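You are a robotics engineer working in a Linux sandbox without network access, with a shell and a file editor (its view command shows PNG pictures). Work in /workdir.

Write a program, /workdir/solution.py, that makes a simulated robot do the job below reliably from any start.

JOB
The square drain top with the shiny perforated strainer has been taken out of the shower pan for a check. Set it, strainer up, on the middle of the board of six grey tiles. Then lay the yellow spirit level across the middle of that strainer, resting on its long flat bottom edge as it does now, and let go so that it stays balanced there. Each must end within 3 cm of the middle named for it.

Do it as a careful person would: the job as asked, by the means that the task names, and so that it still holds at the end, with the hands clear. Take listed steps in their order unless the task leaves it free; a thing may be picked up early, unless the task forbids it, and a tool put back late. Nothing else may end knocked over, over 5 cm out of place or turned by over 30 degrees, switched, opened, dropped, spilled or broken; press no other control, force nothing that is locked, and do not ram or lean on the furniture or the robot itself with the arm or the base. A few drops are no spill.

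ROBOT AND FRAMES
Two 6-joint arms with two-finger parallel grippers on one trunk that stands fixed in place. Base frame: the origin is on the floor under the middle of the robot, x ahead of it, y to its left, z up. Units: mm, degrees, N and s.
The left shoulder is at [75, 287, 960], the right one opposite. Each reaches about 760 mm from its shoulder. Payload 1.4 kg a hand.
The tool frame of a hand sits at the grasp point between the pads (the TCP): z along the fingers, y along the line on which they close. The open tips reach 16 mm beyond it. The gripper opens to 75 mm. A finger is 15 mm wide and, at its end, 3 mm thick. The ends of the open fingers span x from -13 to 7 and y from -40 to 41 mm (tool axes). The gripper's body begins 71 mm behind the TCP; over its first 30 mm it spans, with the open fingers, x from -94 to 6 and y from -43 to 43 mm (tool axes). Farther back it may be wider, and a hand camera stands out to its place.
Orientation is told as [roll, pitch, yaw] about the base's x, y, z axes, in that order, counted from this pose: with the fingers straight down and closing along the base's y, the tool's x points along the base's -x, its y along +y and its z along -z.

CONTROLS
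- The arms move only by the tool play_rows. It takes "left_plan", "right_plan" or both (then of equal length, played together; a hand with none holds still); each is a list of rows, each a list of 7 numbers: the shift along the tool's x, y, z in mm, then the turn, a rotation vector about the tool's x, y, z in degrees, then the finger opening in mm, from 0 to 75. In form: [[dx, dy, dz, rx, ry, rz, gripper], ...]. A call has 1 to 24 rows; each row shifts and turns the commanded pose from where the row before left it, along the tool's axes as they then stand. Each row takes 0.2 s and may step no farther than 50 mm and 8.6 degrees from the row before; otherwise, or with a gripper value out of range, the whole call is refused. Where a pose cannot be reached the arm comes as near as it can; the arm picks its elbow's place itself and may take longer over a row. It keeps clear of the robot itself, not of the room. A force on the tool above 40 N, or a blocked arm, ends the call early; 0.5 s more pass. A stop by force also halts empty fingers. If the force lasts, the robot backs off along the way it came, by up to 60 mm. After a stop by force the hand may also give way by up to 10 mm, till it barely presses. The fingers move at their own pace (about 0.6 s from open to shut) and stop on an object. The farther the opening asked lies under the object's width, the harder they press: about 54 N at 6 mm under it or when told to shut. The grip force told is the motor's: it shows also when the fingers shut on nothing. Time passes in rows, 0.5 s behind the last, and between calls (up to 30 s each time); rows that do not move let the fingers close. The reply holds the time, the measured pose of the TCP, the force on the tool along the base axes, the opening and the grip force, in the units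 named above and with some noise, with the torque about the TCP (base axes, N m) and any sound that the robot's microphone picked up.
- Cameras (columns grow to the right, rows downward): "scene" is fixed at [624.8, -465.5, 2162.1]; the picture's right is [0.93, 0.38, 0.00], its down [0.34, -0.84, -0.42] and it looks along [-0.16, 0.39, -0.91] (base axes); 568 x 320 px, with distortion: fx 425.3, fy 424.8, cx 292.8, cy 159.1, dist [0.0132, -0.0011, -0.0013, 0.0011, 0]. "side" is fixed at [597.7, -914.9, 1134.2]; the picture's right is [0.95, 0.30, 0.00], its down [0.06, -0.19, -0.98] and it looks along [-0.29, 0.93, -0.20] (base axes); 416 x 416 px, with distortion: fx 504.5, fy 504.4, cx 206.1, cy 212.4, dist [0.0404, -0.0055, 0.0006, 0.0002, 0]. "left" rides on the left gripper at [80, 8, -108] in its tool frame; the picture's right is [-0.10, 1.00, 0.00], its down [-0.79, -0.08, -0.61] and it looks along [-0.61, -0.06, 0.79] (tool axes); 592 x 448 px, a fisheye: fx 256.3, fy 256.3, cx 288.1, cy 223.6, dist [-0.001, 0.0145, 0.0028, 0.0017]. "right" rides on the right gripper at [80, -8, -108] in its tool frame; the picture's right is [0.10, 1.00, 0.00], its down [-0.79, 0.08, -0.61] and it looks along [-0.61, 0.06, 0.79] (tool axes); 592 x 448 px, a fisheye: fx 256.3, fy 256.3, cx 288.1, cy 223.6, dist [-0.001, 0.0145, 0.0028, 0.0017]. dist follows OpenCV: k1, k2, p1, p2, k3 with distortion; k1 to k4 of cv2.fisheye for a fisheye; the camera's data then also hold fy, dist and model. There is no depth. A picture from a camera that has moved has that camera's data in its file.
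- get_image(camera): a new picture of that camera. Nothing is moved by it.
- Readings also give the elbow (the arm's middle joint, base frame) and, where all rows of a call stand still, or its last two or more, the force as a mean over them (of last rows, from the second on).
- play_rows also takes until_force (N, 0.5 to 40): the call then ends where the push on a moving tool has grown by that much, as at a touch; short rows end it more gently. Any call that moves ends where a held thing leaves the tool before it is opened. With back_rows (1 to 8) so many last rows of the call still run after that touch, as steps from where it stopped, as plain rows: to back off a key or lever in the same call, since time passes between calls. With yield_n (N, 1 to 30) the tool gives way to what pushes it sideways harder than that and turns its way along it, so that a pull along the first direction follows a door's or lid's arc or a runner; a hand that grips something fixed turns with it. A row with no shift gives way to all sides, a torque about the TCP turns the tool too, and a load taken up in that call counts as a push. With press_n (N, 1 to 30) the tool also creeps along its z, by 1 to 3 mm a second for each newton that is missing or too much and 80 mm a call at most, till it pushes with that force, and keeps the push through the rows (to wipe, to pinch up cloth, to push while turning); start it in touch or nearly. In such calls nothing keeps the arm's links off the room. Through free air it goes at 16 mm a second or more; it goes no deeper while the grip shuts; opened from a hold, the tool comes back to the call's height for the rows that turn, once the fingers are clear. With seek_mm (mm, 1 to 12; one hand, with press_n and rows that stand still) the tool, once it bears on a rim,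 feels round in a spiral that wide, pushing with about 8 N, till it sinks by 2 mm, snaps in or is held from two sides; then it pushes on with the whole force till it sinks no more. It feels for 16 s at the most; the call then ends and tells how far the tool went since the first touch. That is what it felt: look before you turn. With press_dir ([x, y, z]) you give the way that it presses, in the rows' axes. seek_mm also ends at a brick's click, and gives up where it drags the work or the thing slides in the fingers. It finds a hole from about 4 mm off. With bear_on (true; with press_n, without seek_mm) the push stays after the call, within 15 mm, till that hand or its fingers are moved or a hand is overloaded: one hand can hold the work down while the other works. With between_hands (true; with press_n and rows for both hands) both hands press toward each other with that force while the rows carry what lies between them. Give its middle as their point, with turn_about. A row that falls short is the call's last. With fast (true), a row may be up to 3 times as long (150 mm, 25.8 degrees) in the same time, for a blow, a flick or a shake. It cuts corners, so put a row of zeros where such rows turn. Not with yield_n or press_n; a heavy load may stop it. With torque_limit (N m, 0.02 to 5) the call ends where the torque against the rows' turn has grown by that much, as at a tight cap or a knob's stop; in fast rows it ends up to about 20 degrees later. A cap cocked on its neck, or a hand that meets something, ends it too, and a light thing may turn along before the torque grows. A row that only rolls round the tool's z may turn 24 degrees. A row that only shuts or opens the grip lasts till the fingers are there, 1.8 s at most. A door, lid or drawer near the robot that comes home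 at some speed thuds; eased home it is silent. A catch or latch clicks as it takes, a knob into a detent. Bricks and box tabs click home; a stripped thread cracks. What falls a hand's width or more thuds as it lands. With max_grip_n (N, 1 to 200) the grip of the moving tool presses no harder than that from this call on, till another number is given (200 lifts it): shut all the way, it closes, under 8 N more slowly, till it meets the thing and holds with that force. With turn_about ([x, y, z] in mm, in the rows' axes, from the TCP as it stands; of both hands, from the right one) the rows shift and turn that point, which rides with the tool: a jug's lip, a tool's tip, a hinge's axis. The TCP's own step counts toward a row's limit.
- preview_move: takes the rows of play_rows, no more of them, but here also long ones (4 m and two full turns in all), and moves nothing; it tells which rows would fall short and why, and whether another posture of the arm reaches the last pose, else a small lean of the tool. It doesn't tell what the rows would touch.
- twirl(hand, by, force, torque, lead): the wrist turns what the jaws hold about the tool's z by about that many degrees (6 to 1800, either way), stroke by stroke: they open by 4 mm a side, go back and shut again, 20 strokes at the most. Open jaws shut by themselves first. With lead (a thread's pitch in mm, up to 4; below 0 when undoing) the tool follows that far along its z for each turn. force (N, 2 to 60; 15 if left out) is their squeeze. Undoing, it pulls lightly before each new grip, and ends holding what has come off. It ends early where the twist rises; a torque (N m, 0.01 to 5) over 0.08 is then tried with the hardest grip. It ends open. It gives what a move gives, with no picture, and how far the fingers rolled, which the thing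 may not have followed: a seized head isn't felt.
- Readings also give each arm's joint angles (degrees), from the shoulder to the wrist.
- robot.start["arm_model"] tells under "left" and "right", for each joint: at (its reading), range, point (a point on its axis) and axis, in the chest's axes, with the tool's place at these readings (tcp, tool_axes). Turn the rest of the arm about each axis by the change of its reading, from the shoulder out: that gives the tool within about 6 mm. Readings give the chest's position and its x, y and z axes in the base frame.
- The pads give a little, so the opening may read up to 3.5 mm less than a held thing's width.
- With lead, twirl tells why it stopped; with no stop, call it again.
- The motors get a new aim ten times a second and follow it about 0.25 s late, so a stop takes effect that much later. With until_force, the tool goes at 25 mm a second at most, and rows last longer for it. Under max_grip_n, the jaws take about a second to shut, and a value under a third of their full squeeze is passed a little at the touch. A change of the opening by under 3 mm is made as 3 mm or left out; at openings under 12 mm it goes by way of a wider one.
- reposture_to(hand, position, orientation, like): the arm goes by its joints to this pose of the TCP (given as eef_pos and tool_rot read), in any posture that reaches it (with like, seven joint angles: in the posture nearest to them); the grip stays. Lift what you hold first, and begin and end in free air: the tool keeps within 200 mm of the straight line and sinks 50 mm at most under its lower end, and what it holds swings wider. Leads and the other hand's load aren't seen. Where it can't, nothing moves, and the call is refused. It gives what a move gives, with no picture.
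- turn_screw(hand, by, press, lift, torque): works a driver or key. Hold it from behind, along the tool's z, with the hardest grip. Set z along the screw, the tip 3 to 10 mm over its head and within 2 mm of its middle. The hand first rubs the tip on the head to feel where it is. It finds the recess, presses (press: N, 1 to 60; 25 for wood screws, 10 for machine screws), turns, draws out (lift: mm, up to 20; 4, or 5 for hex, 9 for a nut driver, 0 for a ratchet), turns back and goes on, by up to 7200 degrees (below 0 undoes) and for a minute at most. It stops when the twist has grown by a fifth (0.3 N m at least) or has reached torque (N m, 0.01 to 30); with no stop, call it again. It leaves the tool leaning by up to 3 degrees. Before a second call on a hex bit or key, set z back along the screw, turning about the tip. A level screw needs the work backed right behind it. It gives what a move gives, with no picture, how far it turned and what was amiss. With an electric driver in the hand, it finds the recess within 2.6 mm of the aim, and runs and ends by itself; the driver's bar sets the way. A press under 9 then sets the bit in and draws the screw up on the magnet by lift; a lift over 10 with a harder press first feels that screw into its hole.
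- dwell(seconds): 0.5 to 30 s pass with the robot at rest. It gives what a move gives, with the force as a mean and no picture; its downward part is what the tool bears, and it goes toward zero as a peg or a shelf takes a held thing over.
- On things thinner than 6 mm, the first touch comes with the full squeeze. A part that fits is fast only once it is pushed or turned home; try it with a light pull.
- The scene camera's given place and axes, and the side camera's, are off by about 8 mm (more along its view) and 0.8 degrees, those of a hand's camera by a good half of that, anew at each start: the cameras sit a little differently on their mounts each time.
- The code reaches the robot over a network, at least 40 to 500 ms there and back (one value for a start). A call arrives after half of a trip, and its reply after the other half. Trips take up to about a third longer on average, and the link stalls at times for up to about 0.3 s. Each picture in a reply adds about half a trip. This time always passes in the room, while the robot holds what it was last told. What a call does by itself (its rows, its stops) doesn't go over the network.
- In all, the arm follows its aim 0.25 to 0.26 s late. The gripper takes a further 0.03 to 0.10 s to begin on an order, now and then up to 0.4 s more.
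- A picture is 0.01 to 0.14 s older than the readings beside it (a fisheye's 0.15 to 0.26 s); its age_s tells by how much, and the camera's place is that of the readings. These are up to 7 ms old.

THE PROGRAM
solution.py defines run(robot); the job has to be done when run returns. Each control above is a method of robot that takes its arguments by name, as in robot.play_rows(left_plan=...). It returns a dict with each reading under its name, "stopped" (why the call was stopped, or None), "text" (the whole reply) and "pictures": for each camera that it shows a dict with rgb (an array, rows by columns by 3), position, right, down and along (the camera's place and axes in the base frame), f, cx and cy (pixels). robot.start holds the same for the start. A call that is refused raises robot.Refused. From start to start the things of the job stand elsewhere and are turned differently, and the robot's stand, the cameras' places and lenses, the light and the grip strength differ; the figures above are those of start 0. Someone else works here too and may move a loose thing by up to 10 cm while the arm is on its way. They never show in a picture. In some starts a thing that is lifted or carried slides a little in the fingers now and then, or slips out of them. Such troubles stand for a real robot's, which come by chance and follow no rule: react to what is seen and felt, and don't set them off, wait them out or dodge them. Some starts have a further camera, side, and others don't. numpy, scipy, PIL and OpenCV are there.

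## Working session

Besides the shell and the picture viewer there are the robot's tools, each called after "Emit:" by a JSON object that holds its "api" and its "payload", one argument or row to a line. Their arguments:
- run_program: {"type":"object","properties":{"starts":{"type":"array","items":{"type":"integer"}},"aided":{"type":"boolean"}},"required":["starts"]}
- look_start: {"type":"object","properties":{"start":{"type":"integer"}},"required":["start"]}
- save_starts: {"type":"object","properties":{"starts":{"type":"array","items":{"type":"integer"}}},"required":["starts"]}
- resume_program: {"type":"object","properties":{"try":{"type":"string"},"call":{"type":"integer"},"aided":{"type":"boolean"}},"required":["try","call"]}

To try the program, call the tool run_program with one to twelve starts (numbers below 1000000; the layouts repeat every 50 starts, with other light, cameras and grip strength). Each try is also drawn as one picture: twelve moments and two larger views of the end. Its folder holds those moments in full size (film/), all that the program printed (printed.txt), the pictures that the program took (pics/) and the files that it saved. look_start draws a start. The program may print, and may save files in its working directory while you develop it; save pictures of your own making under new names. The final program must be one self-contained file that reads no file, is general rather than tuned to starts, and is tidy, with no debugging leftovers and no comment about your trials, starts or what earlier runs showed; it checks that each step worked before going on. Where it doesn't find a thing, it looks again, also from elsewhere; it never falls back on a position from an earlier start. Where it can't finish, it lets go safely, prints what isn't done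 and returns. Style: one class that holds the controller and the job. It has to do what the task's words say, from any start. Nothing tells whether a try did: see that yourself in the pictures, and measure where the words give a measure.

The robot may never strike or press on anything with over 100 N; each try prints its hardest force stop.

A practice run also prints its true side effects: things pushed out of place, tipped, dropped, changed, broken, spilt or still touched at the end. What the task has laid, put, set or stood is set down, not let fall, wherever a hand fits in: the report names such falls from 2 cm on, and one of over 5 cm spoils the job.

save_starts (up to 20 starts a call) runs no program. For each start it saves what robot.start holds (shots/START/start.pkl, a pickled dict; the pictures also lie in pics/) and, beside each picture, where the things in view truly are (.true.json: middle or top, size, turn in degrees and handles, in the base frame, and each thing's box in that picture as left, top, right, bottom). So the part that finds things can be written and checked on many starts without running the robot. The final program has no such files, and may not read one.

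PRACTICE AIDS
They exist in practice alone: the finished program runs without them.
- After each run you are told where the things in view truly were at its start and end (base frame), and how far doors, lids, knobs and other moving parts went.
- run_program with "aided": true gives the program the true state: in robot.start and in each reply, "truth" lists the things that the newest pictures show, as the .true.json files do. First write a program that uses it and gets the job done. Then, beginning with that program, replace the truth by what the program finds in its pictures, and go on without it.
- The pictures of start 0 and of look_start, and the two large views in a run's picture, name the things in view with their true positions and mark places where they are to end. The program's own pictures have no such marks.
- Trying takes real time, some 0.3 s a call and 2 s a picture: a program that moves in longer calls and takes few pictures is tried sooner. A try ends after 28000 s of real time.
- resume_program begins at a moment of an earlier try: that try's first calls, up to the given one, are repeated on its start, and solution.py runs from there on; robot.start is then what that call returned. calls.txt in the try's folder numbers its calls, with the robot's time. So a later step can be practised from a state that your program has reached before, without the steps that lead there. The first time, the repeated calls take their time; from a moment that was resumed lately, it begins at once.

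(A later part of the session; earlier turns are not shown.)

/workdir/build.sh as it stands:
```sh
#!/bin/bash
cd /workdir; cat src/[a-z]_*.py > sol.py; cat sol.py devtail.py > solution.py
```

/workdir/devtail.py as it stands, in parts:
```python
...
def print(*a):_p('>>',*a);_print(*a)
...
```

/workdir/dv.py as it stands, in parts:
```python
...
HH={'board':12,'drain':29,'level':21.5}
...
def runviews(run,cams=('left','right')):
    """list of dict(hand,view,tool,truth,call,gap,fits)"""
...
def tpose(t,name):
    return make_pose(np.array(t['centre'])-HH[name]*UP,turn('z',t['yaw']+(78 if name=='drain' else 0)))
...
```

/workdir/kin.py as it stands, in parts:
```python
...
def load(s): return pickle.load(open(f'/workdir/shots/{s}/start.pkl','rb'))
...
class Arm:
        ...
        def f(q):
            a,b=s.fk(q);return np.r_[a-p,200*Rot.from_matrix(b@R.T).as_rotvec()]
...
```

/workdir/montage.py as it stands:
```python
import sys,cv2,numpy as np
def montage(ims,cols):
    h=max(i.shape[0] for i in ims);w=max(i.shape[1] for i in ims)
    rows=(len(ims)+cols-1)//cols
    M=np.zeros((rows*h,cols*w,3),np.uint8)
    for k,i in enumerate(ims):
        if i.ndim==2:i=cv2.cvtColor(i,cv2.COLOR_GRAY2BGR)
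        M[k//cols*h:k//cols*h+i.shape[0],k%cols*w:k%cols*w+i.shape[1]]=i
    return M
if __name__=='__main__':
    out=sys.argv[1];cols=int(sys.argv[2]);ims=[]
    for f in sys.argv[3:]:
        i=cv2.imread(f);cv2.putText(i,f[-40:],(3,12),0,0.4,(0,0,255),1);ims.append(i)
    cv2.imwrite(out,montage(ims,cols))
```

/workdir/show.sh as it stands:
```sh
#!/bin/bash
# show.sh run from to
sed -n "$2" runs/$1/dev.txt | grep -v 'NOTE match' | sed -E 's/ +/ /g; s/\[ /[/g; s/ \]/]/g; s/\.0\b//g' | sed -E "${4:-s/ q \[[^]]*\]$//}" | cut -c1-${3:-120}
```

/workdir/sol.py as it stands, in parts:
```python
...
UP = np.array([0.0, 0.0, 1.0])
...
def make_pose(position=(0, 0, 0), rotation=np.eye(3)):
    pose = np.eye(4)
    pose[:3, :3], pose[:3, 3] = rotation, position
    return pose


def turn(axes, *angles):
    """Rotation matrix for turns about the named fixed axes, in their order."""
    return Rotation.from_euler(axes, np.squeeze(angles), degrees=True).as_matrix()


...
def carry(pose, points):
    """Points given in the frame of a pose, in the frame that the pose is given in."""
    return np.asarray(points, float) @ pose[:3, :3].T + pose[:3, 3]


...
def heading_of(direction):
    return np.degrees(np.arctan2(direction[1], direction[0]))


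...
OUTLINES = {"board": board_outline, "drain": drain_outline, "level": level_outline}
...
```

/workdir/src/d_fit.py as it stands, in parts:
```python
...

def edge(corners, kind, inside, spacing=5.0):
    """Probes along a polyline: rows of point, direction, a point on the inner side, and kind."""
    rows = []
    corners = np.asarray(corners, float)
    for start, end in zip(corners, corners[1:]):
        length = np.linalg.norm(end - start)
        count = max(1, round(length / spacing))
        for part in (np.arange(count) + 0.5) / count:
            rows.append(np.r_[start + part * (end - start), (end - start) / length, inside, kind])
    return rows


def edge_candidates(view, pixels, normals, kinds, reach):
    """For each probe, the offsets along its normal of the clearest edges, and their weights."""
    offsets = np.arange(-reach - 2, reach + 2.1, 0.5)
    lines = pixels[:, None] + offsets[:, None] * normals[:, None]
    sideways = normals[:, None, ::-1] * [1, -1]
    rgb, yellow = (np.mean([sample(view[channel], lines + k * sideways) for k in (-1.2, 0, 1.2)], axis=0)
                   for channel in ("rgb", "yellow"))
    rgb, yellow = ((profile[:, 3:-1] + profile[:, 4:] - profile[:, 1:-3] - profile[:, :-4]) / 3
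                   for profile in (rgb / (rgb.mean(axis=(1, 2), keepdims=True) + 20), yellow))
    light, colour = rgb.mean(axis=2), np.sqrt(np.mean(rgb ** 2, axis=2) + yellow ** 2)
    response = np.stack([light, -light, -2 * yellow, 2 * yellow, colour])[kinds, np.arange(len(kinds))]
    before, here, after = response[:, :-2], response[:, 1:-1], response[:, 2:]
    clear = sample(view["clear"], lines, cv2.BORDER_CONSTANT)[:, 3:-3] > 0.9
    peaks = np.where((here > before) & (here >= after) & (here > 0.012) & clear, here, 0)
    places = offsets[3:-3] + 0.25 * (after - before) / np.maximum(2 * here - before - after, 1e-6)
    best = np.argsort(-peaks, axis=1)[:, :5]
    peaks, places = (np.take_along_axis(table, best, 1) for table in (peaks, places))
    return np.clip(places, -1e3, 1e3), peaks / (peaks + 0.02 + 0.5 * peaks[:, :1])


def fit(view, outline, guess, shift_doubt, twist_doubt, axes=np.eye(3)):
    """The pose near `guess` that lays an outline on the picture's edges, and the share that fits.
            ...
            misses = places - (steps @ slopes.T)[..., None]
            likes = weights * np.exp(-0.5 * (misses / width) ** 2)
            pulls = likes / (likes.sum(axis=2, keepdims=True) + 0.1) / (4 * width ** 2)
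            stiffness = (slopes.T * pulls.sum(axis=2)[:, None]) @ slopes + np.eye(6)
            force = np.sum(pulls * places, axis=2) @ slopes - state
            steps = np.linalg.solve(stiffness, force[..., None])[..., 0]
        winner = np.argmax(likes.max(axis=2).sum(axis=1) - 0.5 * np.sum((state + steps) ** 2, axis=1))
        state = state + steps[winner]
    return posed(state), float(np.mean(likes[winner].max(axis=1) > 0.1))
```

View /workdir/tmp/m2.png

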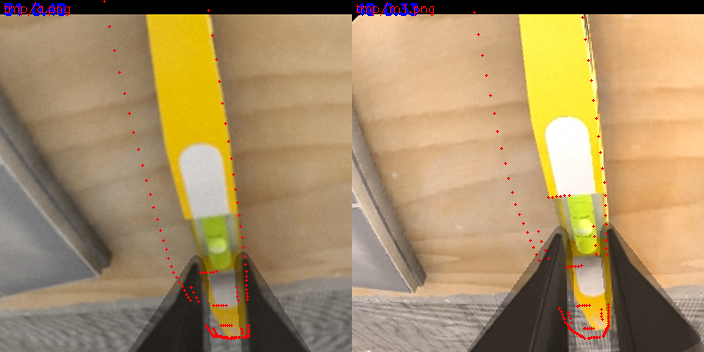

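```bash
cd /workdir && cat > t8.py <<'EOF'
from dv import *
for r in sorted(glob.glob('runs/00[89]_*')+glob.glob('runs/01[01]_*')):
    L=pickle.load(open(r+'/log.pkl','rb'));last=L[0][1];prev={'left':75,'right':75};f=None;out='';n=0
    for t,x in L[1:]:
        if t=='fit':f=x;continue
        if 'time' in x:
            for h in prev:
                g=x[h+'_finger_gap']
                if prev[h]>30 and g<27 and n<4:
                    n+=1;p=carry(np.linalg.inv(f['pose']),last[h+'_eef_pos'])
                    out+=f" | {h[0]} gap {g} F{x[h+'_gripper_force']:.0f} "+(f"r{np.hypot(*p[:2]):.0f} a{(heading_of(p))%90-45:.0f} z{p[2]:.0f}" if h=='right' else f"x{p[0]:.0f} z{p[2]:.0f}")
                prev[h]=g
            if x.get('stopped') and 'left the tool' in x['stopped']:out+=' SLIP'
            last=x
    print(r[5:].ljust(12),out)
EOF
python t8.py; ./show.sh 011_start18 '55,66p'
```

```text
008_start0    | r gap 8.7 F54 r57 a4 z56 | l gap 20.8 F54 x-2 z24
008_start1    | r gap 10.3 F57 r56 a20 z54 | l gap 20.9 F57 x-1 z20
008_start2    | r gap 10.6 F50 r58 a13 z51 | l gap 20.8 F50 x-4 z26
009_start10   | r gap 10.1 F52 r58 a2 z53 | l gap 20.7 F53 x-5 z28
009_start11   | r gap 10.6 F54 r49 a19 z51 | l gap 20.8 F54 x-3 z28
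009_start12   | r gap 10.1 F50 r57 a12 z53 | l gap 20.9 F50 x-1 z36
009_start13   | r gap 10.2 F54 r57 a13 z55 | l gap 20.8 F55 x2 z24
009_start14   | r gap 10.2 F53 r56 a9 z53 | l gap 20.7 F55 x3 z25
009_start3    | r gap 10.3 F51 r56 a9 z52 | l gap 20.8 F51 x1 z26
009_start4    | r gap 9.9 F54 r59 a14 z53 | l gap 20.7 F54 x1 z28
009_start5    | r gap 10.2 F59 r58 a16 z54 | l gap 20.8 F59 x1 z24
009_start6    | r gap 10.1 F54 r57 a2 z55 | l gap 20.9 F54 x-4 z26
009_start7    | r gap 10.3 F53 r60 a11 z55 | l gap 20.9 F53 x-0 z27
009_start8    | r gap 10.5 F50 r57 a10 z55 | l gap 20.7 F50 x-1 z27
009_start9    | r gap 10.2 F57 r57 a14 z53 | l gap 20.8 F57 x3 z22
010_start12  
010_start15   | r gap 10.1 F56 r57 a18 z57 | l gap 20.8 F56 x-1 z26
010_start16   | r gap 10.5 F50 r55 a17 z53 | l gap 20.9 F50 x1 z27
010_start17   | r gap 10.4 F58 r55 a14 z53 | l gap 20.9 F58 x-2 z26
011_start12   | r gap 10.4 F50 r58 a13 z55 SLIP | r gap 11.6 F50 r55 a-42 z45 | r gap 10.4 F50 r50 a-44 z55 | l gap 26.7 F0 x0 z40
011_start18   | r gap 10.4 F56 r55 a12 z54 | l gap 20.8 F56 x1 z27 | l gap 20.8 F57 x1 z28
011_start19   | r gap 10.5 F57 r56 a11 z51 | l gap 20.8 F56 x2 z24 | l gap 20.8 F57 x2 z25 | l gap 20.8 F57 x2 z22
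011_start20   | r gap 10.1 F55 r57 a6 z53 | l gap 20.8 F56 x-2 z29
011_start21   | r gap 10.3 F57 r56 a18 z53 | l gap 20.8 F57 x1 z28
011_start22   | r gap 10.2 F58 r55 a4 z53 | l gap 20.8 F58 x0 z25 | l gap 20.8 F57 x2 z28 SLIP | l gap 20.8 F58 x-0 z25
011_start23   | r gap 9.9 F60 r57 a16 z53 | l gap 20.9 F60 x-0 z27 SLIP | l gap 20.9 F60 x0 z26
011_start24   | r gap 10.3 F51 r58 a19 z51 | l gap 20.8 F51 x-0 z27
011_start25   | r gap 10.2 F58 r56 a11 z54 | l gap 20.7 F59 x-1 z29
011_start26   | r gap 10.4 F56 r55 a8 z54 SLIP | r gap 10.1 F56 r56 a28 z53 | l gap 20.9 F56 x-1 z28
011_start27   | r gap 10.2 F54 r59 a20 z53
011_start28   | r gap 10.4 F56 r58 a13 z56 | l gap 20.9 F56 x1 z28
#45 t91.2 l n4 [422.3 361. 828.1] err [0.9 0.1 4.2] [0.2 -0.4 -0.2] gap 40 F [2.1, -0.2, 0.9]
 FIT#46 level q0.96 [421.9 362.9 800.7] yaw 1 up [-1.7 1.5] d [0.3 1.8 0.8] e [4.2 1.5 1.1]
#47 t93.3 l n4 [422.2 361.6 827.9] err [0.8 0.7 4.] [0.4 -0.4 0.] gap 20.8 F [-0.2, -0.3, 2.8]
#48 t94.5 l n3 [417.4 359.4 860.9] err [-4.1 -0.9 -5.7] [0.2 1.1 0.3] gap 20.4 F [-0.9, -0.3, -0.1]
#49 t95.4 l n1 [416.2 359. 861.3] err [-10.2 -2.9 -15.] [-0.5 2.8 0.1] gap 20.4 F [2.4, -0.3, -3.7]
#50 t96.3 l n1 [422.2 360.8 870.] err [-10.3 -3.1 -15.6] [-0.8 3. 0.1] gap 20.4 F [-1.5, -1, -5.7]
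 ~ torped [410, 358, 830] 0 tilt 2
 FIT#51 level q0.49 [423.1 362.7 837.] yaw -0 up [11.5 -2.5] d [2.6 -1. -5.6] e [17.4 3.7 28.]
 FIT#51 level q0.52 [429.1 362. 838.1] yaw 3 up [-22.6 -1.1] d [8.7 -1.7 -4.4] e [10.6 3.6 27.9]
>> Setback: the level does not sit in the fingers as it did.
#52 t98.1 l n2 [427.2 361.2 861.3] err [-5.4 -2.9 -1.4] [-0.6 1.1 -0.1] gap 20.4 F [1.7, 0.8, -1.1]
#53 t99.6 l n4 [427. 361.5 859.7] err [-5.6 -2.6 7.] [-0.7 1.1 -0.1] gap 20.4 F [1.3, -0.4, 5.8]
```

```bash
cd /workdir && python - <<'EOF'
p='src/d_fit.py';s=open(p).read()
s=s.replace("rgb / (rgb.mean(axis=(1, 2), keepdims=True) + 20)","rgb / (rgb.mean(axis=(1, 2), keepdims=True) + NORM)")
s=s.replace("peaks / (peaks + 0.02 + 0.5 * peaks[:, :1])","peaks / (peaks + SOFT + RIVAL * peaks[:, :1])")
s=s.replace("float(np.mean(likes[winner].max(axis=1) > 0.1))","float(np.mean(likes[winner].max(axis=1)))")
s=s.replace("def edge(","NORM, SOFT, RIVAL = 20, 0.02, 0.5\n\n\ndef edge(",1)
open(p,'w').write(s)
EOF
./build.sh; cat > mkbench.py <<'EOF'
from dv import *
sol.NORM,sol.SOFT,sol.RIVAL=60,.06,.3
B=[]
for r in sorted(glob.glob('runs/00[89]_*')+glob.glob('runs/01[01]_*')):
    k=0
    for o in runviews(r[5:]):
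        for n,f in o['fits'].items():
            t=o['truth'][n]
            if t['tilt']>12 or o['call']>110 and '19' in r:continue
            v=o['view'];v['clear']=np.unpackbits(f['clear'])[:v['clear'].size].reshape(v['clear'].shape).astype(np.float32)
            T=tpose(t,n);T=T@make_pose((0,0,0),turn('z',round((heading_of(f['pose'][:3,0])-heading_of(T[:3,0]))/90)*90))
            c=[fit(v,OUTLINES[n],g,d,3) for g,d in((f['pose'],3),(T,9),(f['guess'],9))]
            P,q=max(c,key=lambda a:a[1])
            kind=n[0]+o['hand'][0]+('H' if o['gap']<27 else '')
            B.append(dict(run=r[5:],call=o['call'],name=n,kind=kind,P=P,q=q,e=carry(P,HH[n]*UP)-t['centre'],pic={k:(x.astype(np.uint8) if k in('rgb','clear') else x) for k,x in v.items() if k not in('light','yellow')},tool=o['tool']))
pickle.dump(B,open('tmp/bench.pkl','wb'))
for kind in sorted({b['kind'] for b in B}):
    q=np.array([b['q'] for b in B if b['kind']==kind]);print(kind,len(q),np.percentile(100*q,[0,5,25,50,95]),[(b['run'],b['call'],round(b['q'],2)) for b in sorted([b for b in B if b['kind']==kind],key=lambda b:b['q'])[:4]])
print([(b['run'],b['call'],b['kind'],b['e'].round()) for b in B if np.linalg.norm(b['e'])>22])
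EOF
time python mkbench.py
```

```text
dl 12 [38.6 39.4 40.7 41.6 46.4] [('011_start25', 76, 0.39), ('011_start21', 74, 0.4), ('010_start16', 73, 0.4), ('010_start15', 76, 0.41)]
dlH 78 [36.7 39.4 42.3 44.9 52.4] [('009_start3', 62, 0.37), ('011_start26', 89, 0.38), ('009_start8', 55, 0.38), ('009_start3', 58, 0.39)]
dr 132 [33.9 38.7 42.4 44.3 48.4] [('009_start11', 6, 0.34), ('011_start26', 31, 0.37), ('008_start1', 6, 0.38), ('009_start11', 11, 0.38)]
drH 52 [35.8 37.6 39.9 42.9 48.6] [('011_start24', 23, 0.36), ('011_start24', 27, 0.37), ('011_start18', 23, 0.37), ('011_start18', 27, 0.38)]
ll 119 [41.6 46.3 50.1 52.3 58. ] [('011_start22', 44, 0.42), ('011_start26', 69, 0.42), ('011_start22', 84, 0.43), ('011_start22', 68, 0.44)]
llH 135 [27.1 38.5 46.3 49.4 55.9] [('011_start19', 48, 0.27), ('011_start26', 73, 0.36), ('011_start26', 81, 0.36), ('011_start26', 79, 0.36)]
[('009_start11', 9, 'dr', array([-19.,  -4.,  14.])), ('009_start11', 18, 'drH', array([-19.,  -7.,  16.])), ('009_start6', 7, 'dr', array([-19.,  -8.,  18.])), ('009_start6', 10, 'dr', array([-24.,  -3.,  21.])), ('009_start6', 13, 'dr', array([-25.,  -3.,  22.])), ('009_start6', 15, 'dr', array([-26.,  -2.,  22.])), ('009_start6', 19, 'drH', array([-25.,  -4.,  26.])), ('011_start12', 31, 'dr', array([ 18.,   6., -13.])), ('011_start24', 12, 'dr', array([-17.,  -7.,  15.])), ('011_start24', 14, 'dr', array([-16.,  -4.,  16.])), ('011_start24', 19, 'drH', array([-17.,  -7.,  20.])), ('011_start24', 23, 'drH', array([-14.,   9.,  31.])), ('011_start24', 27, 'drH', array([-13.,  10.,  30.]))]
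real	3m27.194s
user	3m24.474s
sys	0m2.687s
```

```bash
cd /workdir && ls && cat build.sh && wc -l src/* && cat src/a_head.py src/b_vision.py
```

```text
build.sh
calib.py
calib_f.py
cam.py
crops.py
devbase.py
devtail.py
dv.py
exp1.py
exp2.py
exp3.py
kin.py
ls_truth.py
mkbench.py
montage.py
ov.py
pics
runs
shots
show.sh
sol.py
solution.py
src
start0
summ.py
t1.py
t2.py
t3.py
t4.py
t5.py
t6.py
t7.py
t8.py
tmp
truecam.py
#!/bin/bash
cd /workdir; cat src/[a-z]_*.py > sol.py; cat sol.py devtail.py > solution.py
  100 src/a_head.py
   43 src/b_vision.py
   90 src/c_search.py
   81 src/d_fit.py
  135 src/e_outlines.py
  445 src/f_job.py
  894 total
"""Set the drain top on the tile board, then balance the spirit level on its strainer.

The drain top is wider than the gripper, so the right hand pinches its rim from the side.
The left hand takes the level from above. The scene camera finds the things and checks the
result; the hand cameras guide each approach. Lengths are in mm, angles in degrees, and poses
are 4 x 4 matrices in the base frame. A thing's pose lies at the middle of its underside.
"""
import cv2
import numpy as np
from scipy.optimize import least_squares
from scipy.spatial.transform import Rotation

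BENCH_Z = 800.0
WORK_MIDDLE, WORK_REACH = (470.0, 100.0), (290.0, 540.0)

BOARD_HALF, BOARD_TOP, TILE_PITCH = (156.0, 104.0), 23.5, 104.6
PLATE_HALF, PLATE_UNDER, PLATE_TOP = 53.0, 50.0, 58.0
STUB_RADIUS, HOLE_HALF, HOLE_PITCH = 35.0, 3.1, 9.85
HOLES = [(HOLE_PITCH * i, HOLE_PITCH * j) for i in range(-3, 4) for j in range(-3, 4)
         if i * i + j * j <= 10]
LEVEL_HALF, LEVEL_HALF_WIDTH, LEVEL_TOP = 125.0, 11.0, 42.5
LEVEL_RIDGE = np.array([[125, 7.2, 28.5], [52.5, 11, 41.5], [20, 11, 41.5]])  # from an end to the vial

HANDS = ("left", "right")
JOINTS = [0, 1, 3, 4, 5, 6]  # the third reading belongs to no joint
PARK_JOINTS = np.array([-60.0, 5, 90, 75, 90, 0])
WORK_JOINTS = {"left": np.array([0.0, 40, 60, 50, 90, 0]),
               "right": np.array([0.0, 45, 115, -50, 35, 70])}
OVERVIEWS = {"left": (330.0, 220.0, 1030.0), "right": (330.0, -120.0, 1030.0)}
MOST_LEAD = 25.0     # how far a command may lie from its goal to make up for sag
BEARING_LAG = 20.0   # a descent falls this far behind only if something holds the load up

OPENING = {"left": 40.0, "right": 34.0}
HELD_GAP = {"left": (15.0, 26.0), "right": (5.0, 14.0)}
PINCH_DISTANCE, PINCH_HEIGHT, PINCH_ENTRY = 56.0, 53.5, 115.0
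PINCH_LOOK = (140.0, 55.0)   # distance and rise
GRIP_HEIGHT = 28.0
GRIP_LOOK = (45.0, 125.0)    # way back and rise
CLEARANCE = 19.0             # under a load that is carried over something

LEAST_MATCH = {"level": 0.74, "drain": 0.65, "board": 0.42}
LEAST_FIT = 0.6
CENTRED = 18.0       # a thing that lies farther off its middle is placed again
ROUNDS = 12

DARKER, LIGHTER, YELLOWER, PALER, OTHER = range(5)  # how an edge's inner side differs

UP = np.array([0.0, 0.0, 1.0])
FINGERS_DOWN = np.diag([-1.0, 1.0, -1.0])


# ---------------------------------------------------------------- geometry

def make_pose(position=(0, 0, 0), rotation=np.eye(3)):
    pose = np.eye(4)
    pose[:3, :3], pose[:3, 3] = rotation, position
    return pose


def turn(axes, *angles):
    """Rotation matrix for turns about the named fixed axes, in their order."""
    return Rotation.from_euler(axes, np.squeeze(angles), degrees=True).as_matrix()


def rotation_vector(rotation):
    return Rotation.from_matrix(rotation).as_rotvec(degrees=True)


def carry(pose, points):
    """Points given in the frame of a pose, in the frame that the pose is given in."""
    return np.asarray(points, float) @ pose[:3, :3].T + pose[:3, 3]


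def nudged(pose, shift=(0, 0, 0), twist=(0, 0, 0)):
    """The pose shifted, and turned about its own origin, along the base axes."""
    rotation = Rotation.from_rotvec(twist, degrees=True).as_matrix()
    return make_pose(pose[:3, 3] + shift, rotation @ pose[:3, :3])


def difference(start, goal):
    """The shift and the twist that `nudged` needs to take one pose to another."""
    return goal[:3, 3] - start[:3, 3], rotation_vector(goal[:3, :3] @ start[:3, :3].T)


def placed(pose, heading=0.0, rise=0.0):
    """An upright pose over the origin of another."""
    return make_pose(pose[:3, 3] + rise * UP, turn("z", heading))


def heading_of(direction):
    return np.degrees(np.arctan2(direction[1], direction[0]))


def tilt_of(pose):
    return np.degrees(np.arccos(np.clip(pose[2, 2], -1, 1)))


def apart(first, second):
    """Horizontal distance between two poses."""
    return np.linalg.norm(first[:2, 3] - second[:2, 3])


# ---------------------------------------------------------------- pictures

def make_view(picture):
    """A picture with its camera's pose and the channels that the searches use."""
    rgb = picture["rgb"].astype(np.float32)
    axes = np.column_stack([picture["right"], picture["down"], picture["along"]])
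    return dict(
        picture,
        pose=make_pose(picture["position"], Rotation.from_matrix(axes).as_matrix()),
        rgb=rgb,
        light=np.log(rgb.mean(axis=2) + 20),
        yellow=(rgb[..., :2].min(axis=2) - rgb[..., 2]) / (rgb.max(axis=2) + 20),
        clear=np.ones(rgb.shape[:2], np.float32),
    )


def project(view, points):
    """Pixels at which base-frame points show."""
    x, y, z = np.moveaxis(carry(np.linalg.inv(view["pose"]), points), -1, 0)
    k = np.r_[view.get("dist", ()), np.zeros(5)]
    if view.get("model") == "fisheye":
        radius = np.hypot(x, y) + 1e-9
        angle = np.arctan2(radius, z)
        gain = angle * np.polyval([k[3], k[2], k[1], k[0], 1], angle ** 2) / radius
        u, v = x * gain, y * gain
    else:
        x, y = x / np.maximum(z, 1), y / np.maximum(z, 1)
        r2 = np.minimum(x * x + y * y, 3)
        gain = np.polyval([k[4], k[1], k[0], 1], r2)
        u = x * gain + 2 * k[2] * x * y + k[3] * (r2 + 2 * x * x)
        v = y * gain + 2 * k[3] * x * y + k[2] * (r2 + 2 * y * y)
    return np.stack([view["f"] * u + view["cx"], view.get("fy", view["f"]) * v + view["cy"]], -1)


def sample(image, pixels, border=cv2.BORDER_REPLICATE):
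    """Values of an image at a two-dimensional array of pixels."""
    return cv2.remap(image, pixels.astype(np.float32), None, cv2.INTER_LINEAR, borderMode=border)


def blur(image, sigma):
    return cv2.GaussianBlur(image, (0, 0), sigma)
```

```bash
cd /workdir && cat src/c_search.py src/d_fit.py src/e_outlines.py
```

```text
# ---------------------------------------------------------------- search for a thing's top

def share(region):
    """Weights that take the mean over a region."""
    return region / np.sum(region)


def board_cues(light, yellow):
    thin = cv2.morphologyEx(light, cv2.MORPH_TOPHAT, np.ones((5, 5), np.uint8))
    return [np.tanh(thin / 0.07), np.clip((yellow - np.percentile(yellow, 15) - 0.07) / 0.07, 0, 1)]


def board_weights(x, y):
    """Thin light joints between six smooth tiles, and no wood among them."""
    out = np.maximum(abs(x) - BOARD_HALF[0], abs(y) - BOARD_HALF[1])
    joint = np.minimum(abs(y), abs(abs(x) - TILE_PITCH / 2))
    joints, tiles = share((joint < 2) & (out < -5)), share((joint > 6) & (out < -6))
    return [joints + 0.3 * share(abs(out + 1) < 2) - 1.3 * tiles,
            0.3 * share(abs(out - 14) < 8) - 0.8 * share(out < -3)]


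def drain_cues(light, yellow):
    return [np.tanh((light - blur(light, 1.5)) / 0.05), np.tanh((light - blur(light, 10)) / 0.15)]


def drain_weights(x, y):
    """A round field of dark holes in a plate with a shiny rim."""
    i, j = np.round(x / HOLE_PITCH), np.round(y / HOLE_PITCH)
    off = np.maximum(abs(x - i * HOLE_PITCH), abs(y - j * HOLE_PITCH))
    field = i * i + j * j <= 10
    out = np.maximum(abs(x), abs(y)) - PLATE_HALF
    rim, plain = share(abs(out + 1.5) < 1.5), share(abs(out + 8) < 2.5)
    return [0.6 * (share(field & (off > 4)) - share(field & (off < 2.5))) + 0.25 * (rim - plain),
            0.4 * (share(~field & (out < -6)) - share(field))]


def level_cues(light, yellow):
    return [np.tanh((yellow - blur(yellow, 8)) / 0.2)]


def level_weights(x, y):
    """A bar that is yellower than what lies round it."""
    bar = (abs(x) < LEVEL_HALF) & (abs(y) < LEVEL_HALF_WIDTH + 1) & (abs(x) > 50)
    out = np.maximum(abs(x) - LEVEL_HALF, abs(y) - LEVEL_HALF_WIDTH - 8)
    return [share(bar) - 0.5 * share((out > 4) & (out < 20) & (abs(y) > 20))
            - 0.5 * share((out > 4) & (out < 20) & (abs(y) < 12))]


PATTERNS = {
    "board": dict(cues=board_cues, weights=board_weights, top=BOARD_TOP, radius=222,
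                  cell=3, period=180, stride=2),
    "drain": dict(cues=drain_cues, weights=drain_weights, top=PLATE_TOP, radius=80,
                  cell=2, period=90, stride=4),
    "level": dict(cues=level_cues, weights=level_weights, top=35, radius=152,
                  cell=4, period=180, stride=3),
}


def search(view, name, middle, reach, base_z, heading=None):
    """The upright pose near `middle` at which a thing's top matches best, and how well.

    With `heading`, only turns within 12 degrees of it are tried.
    """
    spec = PATTERNS[name]
    cell, half = spec["cell"], int(spec["radius"] / spec["cell"])
    counts = (np.broadcast_to(reach, 2) / cell).astype(int) + half
    xs, ys = (middle[i] + cell * np.arange(-counts[i], counts[i] + 1) for i in range(2))
    plane = np.stack(np.meshgrid(xs, ys, [base_z + spec["top"]], indexing="ij"), -1)[:, :, 0]
    pixels = project(view, plane)
    clear = sample(view["clear"], pixels, cv2.BORDER_CONSTANT)
    flat = [blur(sample(view[channel], pixels), 0.6) for channel in ("light", "yellow")]
    cues = [np.float32(cue * clear) for cue in spec["cues"](*flat)]
    fine = cell * (np.arange(3 * (2 * half + 1)) - 3 * half - 1) / 3
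    grid = np.stack(np.meshgrid(fine, fine, indexing="ij"), -1)
    angles = (np.arange(0, spec["period"], spec["stride"]) if heading is None
              else heading + np.arange(-12, 13, spec["stride"]))
    best = (-np.inf, None)
    for angle in angles:
        layers = spec["weights"](*np.moveaxis(grid @ turn("z", angle)[:2, :2], -1, 0))
        layers = [layer.reshape(2 * half + 1, 3, -1, 3).sum(axis=(1, 3)) for layer in layers]
        match = sum(cv2.matchTemplate(cue, np.float32(layer), cv2.TM_CCORR)
                    for cue, layer in zip(cues, layers))
        in_sight = cv2.matchTemplate(clear, np.float32(share(abs(layers[0]))), cv2.TM_CCORR)
        match /= np.maximum(in_sight, 0.6)
        i, j = np.unravel_index(match.argmax(), match.shape)
        if match[i, j] > best[0]:
            best = (match[i, j], make_pose((xs[i + half], ys[j + half], base_z), turn("z", angle)))
    return best[1], float(best[0])


# ---------------------------------------------------------------- fit of a thing's outline

NORM, SOFT, RIVAL = 20, 0.02, 0.5


def edge(corners, kind, inside, spacing=5.0):
    """Probes along a polyline: rows of point, direction, a point on the inner side, and kind."""
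    rows = []
    corners = np.asarray(corners, float)
    for start, end in zip(corners, corners[1:]):
        length = np.linalg.norm(end - start)
        count = max(1, round(length / spacing))
        for part in (np.arange(count) + 0.5) / count:
            rows.append(np.r_[start + part * (end - start), (end - start) / length, inside, kind])
    return rows


def edge_candidates(view, pixels, normals, kinds, reach):
    """For each probe, the offsets along its normal of the clearest edges, and their weights."""
    offsets = np.arange(-reach - 2, reach + 2.1, 0.5)
    lines = pixels[:, None] + offsets[:, None] * normals[:, None]
    sideways = normals[:, None, ::-1] * [1, -1]
    rgb, yellow = (np.mean([sample(view[channel], lines + k * sideways) for k in (-1.2, 0, 1.2)], axis=0)
                   for channel in ("rgb", "yellow"))
    rgb, yellow = ((profile[:, 3:-1] + profile[:, 4:] - profile[:, 1:-3] - profile[:, :-4]) / 3
                   for profile in (rgb / (rgb.mean(axis=(1, 2), keepdims=True) + NORM), yellow))
    light, colour = rgb.mean(axis=2), np.sqrt(np.mean(rgb ** 2, axis=2) + yellow ** 2)
    response = np.stack([light, -light, -2 * yellow, 2 * yellow, colour])[kinds, np.arange(len(kinds))]
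    before, here, after = response[:, :-2], response[:, 1:-1], response[:, 2:]
    clear = sample(view["clear"], lines, cv2.BORDER_CONSTANT)[:, 3:-3] > 0.9
    peaks = np.where((here > before) & (here >= after) & (here > 0.012) & clear, here, 0)
    places = offsets[3:-3] + 0.25 * (after - before) / np.maximum(2 * here - before - after, 1e-6)
    best = np.argsort(-peaks, axis=1)[:, :5]
    peaks, places = (np.take_along_axis(table, best, 1) for table in (peaks, places))
    return np.clip(places, -1e3, 1e3), peaks / (peaks + SOFT + RIVAL * peaks[:, :1])


def fit(view, outline, guess, shift_doubt, twist_doubt, axes=np.eye(3)):
    """The pose near `guess` that lays an outline on the picture's edges, and the share that fits.

    `outline` gives the probes in the thing's frame for a camera's place in that frame. The
    doubts are standard deviations along and about the columns of `axes`.
    """
    doubt = np.r_[np.broadcast_to(shift_doubt, 3), np.broadcast_to(twist_doubt, 3)]
    scatter = np.random.default_rng(0).normal(size=(160, 6))
    scatter[0] = 0

    def posed(state):
        return nudged(guess, axes @ (state * doubt)[:3], axes @ (state * doubt)[3:])

    state = np.zeros(6)
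    for reach, spread, widths in ((32, 1.0, (6, 4, 3, 2, 1.5, 1.2, 1)), (10, 0.25, (2, 1.5, 1, 0.8, 0.8)),
                                  (4, 0.0, (1, 0.8, 0.7, 0.7))):
        pose = posed(state)
        probes = np.array(outline(carry(np.linalg.inv(pose), view["pose"][:3, 3])))
        pixels = project(view, carry(pose, probes[:, :3]))
        seen = sample(view["clear"], pixels[None], cv2.BORDER_CONSTANT)[0] > 0.9
        if seen.sum() < 15:
            return guess, 0.0
        probes, pixels = probes[seen], pixels[seen]
        along = project(view, carry(pose, probes[:, :3] + 0.5 * probes[:, 3:6])) - pixels
        normals = along[:, ::-1] * [1, -1] / (np.linalg.norm(along, axis=1, keepdims=True) + 1e-9)
        inward = np.sum((project(view, carry(pose, probes[:, 6:9])) - pixels) * normals, axis=1)
        normals[inward > 0] *= -1
        places, weights = edge_candidates(view, pixels, normals, probes[:, 9].astype(int), reach)
        slopes = np.column_stack([
            np.sum((project(view, carry(posed(state + step), probes[:, :3])) - pixels) * normals, 1) / 0.01
            for step in 0.01 * np.eye(6)])
        steps = spread * scatter[:160 if spread else 1]
        for width in np.repeat(widths, 2):
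            misses = places - (steps @ slopes.T)[..., None]
            likes = weights * np.exp(-0.5 * (misses / width) ** 2)
            pulls = likes / (likes.sum(axis=2, keepdims=True) + 0.1) / (4 * width ** 2)
            stiffness = (slopes.T * pulls.sum(axis=2)[:, None]) @ slopes + np.eye(6)
            force = np.sum(pulls * places, axis=2) @ slopes - state
            steps = np.linalg.solve(stiffness, force[..., None])[..., 0]
        winner = np.argmax(likes.max(axis=2).sum(axis=1) - 0.5 * np.sum((state + steps) ** 2, axis=1))
        state = state + steps[winner]
    return posed(state), float(np.mean(likes[winner].max(axis=1)))


# ---------------------------------------------------------------- outlines

FINGER = np.array([[-39.4, 0, -34.2], [-2.5, -1.6, 9], [6.4, -1, 10.8], [9, 0.5, 12],
                   [9.5, 5.4, -16.7], [11, 20.7, -56]])
SQUARE = np.array([[1, -1], [1, 1], [-1, 1], [-1, -1], [1, -1]])


def at_height(points, z):
    return np.column_stack([points, np.full(len(points), z)])


def fingers(gap):
    """Corners of the two fingers, as a hand camera sees them, in the tool frame."""
    return [(FINGER + (0, gap / 2, 0)) * (1, side, 1) for side in (-1, 1)]


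def finger_outline(gap):
    return [probe for finger in fingers(gap)
            for probe in edge(finger, DARKER, finger[[0, 2, 4]].mean(axis=0), 3.5)]


def board_outline(eye):
    probes = edge(at_height(SQUARE * BOARD_HALF, BOARD_TOP), OTHER, (0, 0, BOARD_TOP), 15)
    for x, y in ((0, 0), (-TILE_PITCH / 2, None), (TILE_PITCH / 2, None)):
        for side in (-2.1, 2.1):
            ends = ([(-150, side), (150, side)] if y == 0 else [(x + side, -98), (x + side, 98)])
            probes += edge(at_height(ends, BOARD_TOP), LIGHTER, (x, 0, BOARD_TOP), 10)
    return probes


def drain_outline(eye):
    """The plate's rim, the part of the stub that the plate leaves in sight, and the holes."""
    probes = []
    corners = SQUARE * PLATE_HALF
    facing = [np.dot(a + b, eye[:2]) > 2 * PLATE_HALF ** 2 for a, b in zip(corners, corners[1:])]
    for k in range(4):
        if facing[k] or eye[2] > PLATE_TOP + 12:
            probes += edge(at_height(corners[k:k + 2], PLATE_TOP), OTHER, UP, 6)
        if facing[k]:
            probes += edge(at_height(corners[k:k + 2], PLATE_UNDER), OTHER, UP, 6)
        if facing[k] != facing[k - 1]:
            probes += edge([(*corners[k], PLATE_UNDER), (*corners[k], PLATE_TOP)], OTHER, UP, 3)
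    half = np.arccos(min(1, STUB_RADIUS / (np.hypot(*eye[:2]) + 1e-9))) + 1e-3
    angles = np.arctan2(eye[1], eye[0]) + np.linspace(-half, half, 21)
    foot = at_height(STUB_RADIUS * np.column_stack([np.cos(angles), np.sin(angles)]), 0)
    path = [foot[0] + PLATE_UNDER * UP, *foot, foot[-1] + PLATE_UNDER * UP]
    for probe in edge(path, DARKER, 25 * UP, 2.5):
        rise = (PLATE_UNDER - 2 - probe[2]) / max(eye[2] - probe[2], 1e-3)
        if np.abs(probe[:2] + rise * (eye[:2] - probe[:2])).max() > PLATE_HALF:
            probes.append(probe)
    if eye[2] - PLATE_TOP > 0.5 * np.hypot(*eye[:2]):
        for hole in HOLES:
            probes += edge(at_height(SQUARE * HOLE_HALF + hole, PLATE_TOP), DARKER, (*hole, PLATE_TOP), 7)
    return probes


def level_outline(eye):
    """The level's yellow silhouette and the white patches on its top."""
    probes = []
    for end in (-1, 1):
        patch = (35 * end, 0, LEVEL_TOP)
        for side in (-1, 1):
            ridge = LEVEL_RIDGE * (end, side, 1)
            silhouette = ridge if side * eye[1] < 14 else ridge * (1, 0.9, 0)
            probes += edge(silhouette, YELLOWER, silhouette[1] * (1, 0, 1), 4)
            probes += edge([(x * end, 7.6 * side, LEVEL_TOP) for x in (22, 42)], PALER, patch, 5)
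        z = 0 if end * eye[0] > LEVEL_HALF else LEVEL_RIDGE[0, 2]
        probes += edge([(end * LEVEL_HALF, y, z) for y in (-5, 5)], YELLOWER, 20 * UP, 1.3)
        for x in (18, 52.7):
            probes += edge([(end * x, y, LEVEL_TOP) for y in (-3, 3)], PALER, patch, 1)
    return probes


OUTLINES = {"board": board_outline, "drain": drain_outline, "level": level_outline}
CORNERS = {
    "drain": [(*corner, z) for corner in SQUARE * PLATE_HALF for z in (PLATE_UNDER, PLATE_TOP)]
    + [turn("z", angle) @ (STUB_RADIUS, 0, 0) for angle in range(0, 360, 30)],
    "level": [LEVEL_RIDGE[0] * (end, side, up) for end in (-1, 1) for side in (-1, 1) for up in (0, 1)]
    + [(x, y, z) for x in np.linspace(-70, 70, 7) for y in (-11, 11) for z in (0, LEVEL_TOP)],
}
LEVEL_CORNERS = CORNERS["level"]


def shade(view, points, margin=4):
    """Marks what lies behind these base-frame points as hidden."""
    hull = cv2.convexHull(np.int32(project(view, points)))
    cv2.fillConvexPoly(view["clear"], hull, 0)
    cv2.polylines(view["clear"], [hull], True, 0, 2 * margin)


# ---------------------------------------------------------------- the things on the bench

def find_things(view, note):
    """Poses of those things that show clearly, each at the height of what it stands on."""
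    found = {}
    for name, base_z in (("level", BENCH_Z + 30), ("drain", BENCH_Z + 10), ("board", BENCH_Z)):
        pose, match = search(view, name, WORK_MIDDLE, WORK_REACH, base_z)
        note("match", name, round(match, 2), pose[:3, 3])
        if match > LEAST_MATCH[name]:
            found[name] = pose
            if name in CORNERS:
                shade(view, carry(pose, CORNERS[name]), 1)
    view["clear"][:] = 1
    drain_z = level_z = BENCH_Z
    if "drain" in found:
        if "board" in found:
            on_board = carry(np.linalg.inv(found["board"]), found["drain"][:3, 3])[:2]
            drain_z += BOARD_TOP * np.all(np.abs(on_board) < BOARD_HALF)
        found["drain"] = lowered(view, "drain", found["drain"], drain_z)
        if "level" in found:
            stacked = lowered(view, "level", found["level"], drain_z + PLATE_TOP)
            if apart(stacked, found["drain"]) < PLATE_HALF + LEVEL_HALF_WIDTH:
                level_z = stacked[2, 3]
    if "level" in found:
        level = lowered(view, "level", found["level"], level_z)
        found["level"], _ = search(view, "level", level[:2, 3], 24, level_z, heading_of(level[:3, 0]))
    return found


def lowered(view, name, pose, base_z):
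    """The pose at another height that shows a thing's top at the same place in the picture."""
    sight = carry(pose, PATTERNS[name]["top"] * UP) - view["pose"][:3, 3]
    return nudged(pose, sight * (base_z - pose[2, 3]) / sight[2])


def level_on_board(view, note):
    """Whether the level shows over the board's middle, at the height of the strainer."""
    level, match = search(view, "level", WORK_MIDDLE, WORK_REACH, BENCH_Z + BOARD_TOP + PLATE_TOP)
    shade(view, carry(level, CORNERS["level"]), 1)
    shade(view, carry(nudged(level, -PLATE_TOP * UP), CORNERS["drain"]), 1)
    board, board_match = search(view, "board", level[:2, 3], 130, BENCH_Z)
    note("final", round(match, 2), round(board_match, 2), round(apart(level, board)))
    return match > LEAST_MATCH["level"] and board_match > LEAST_MATCH["board"] and apart(level, board) < 1.5 * CENTRED
```

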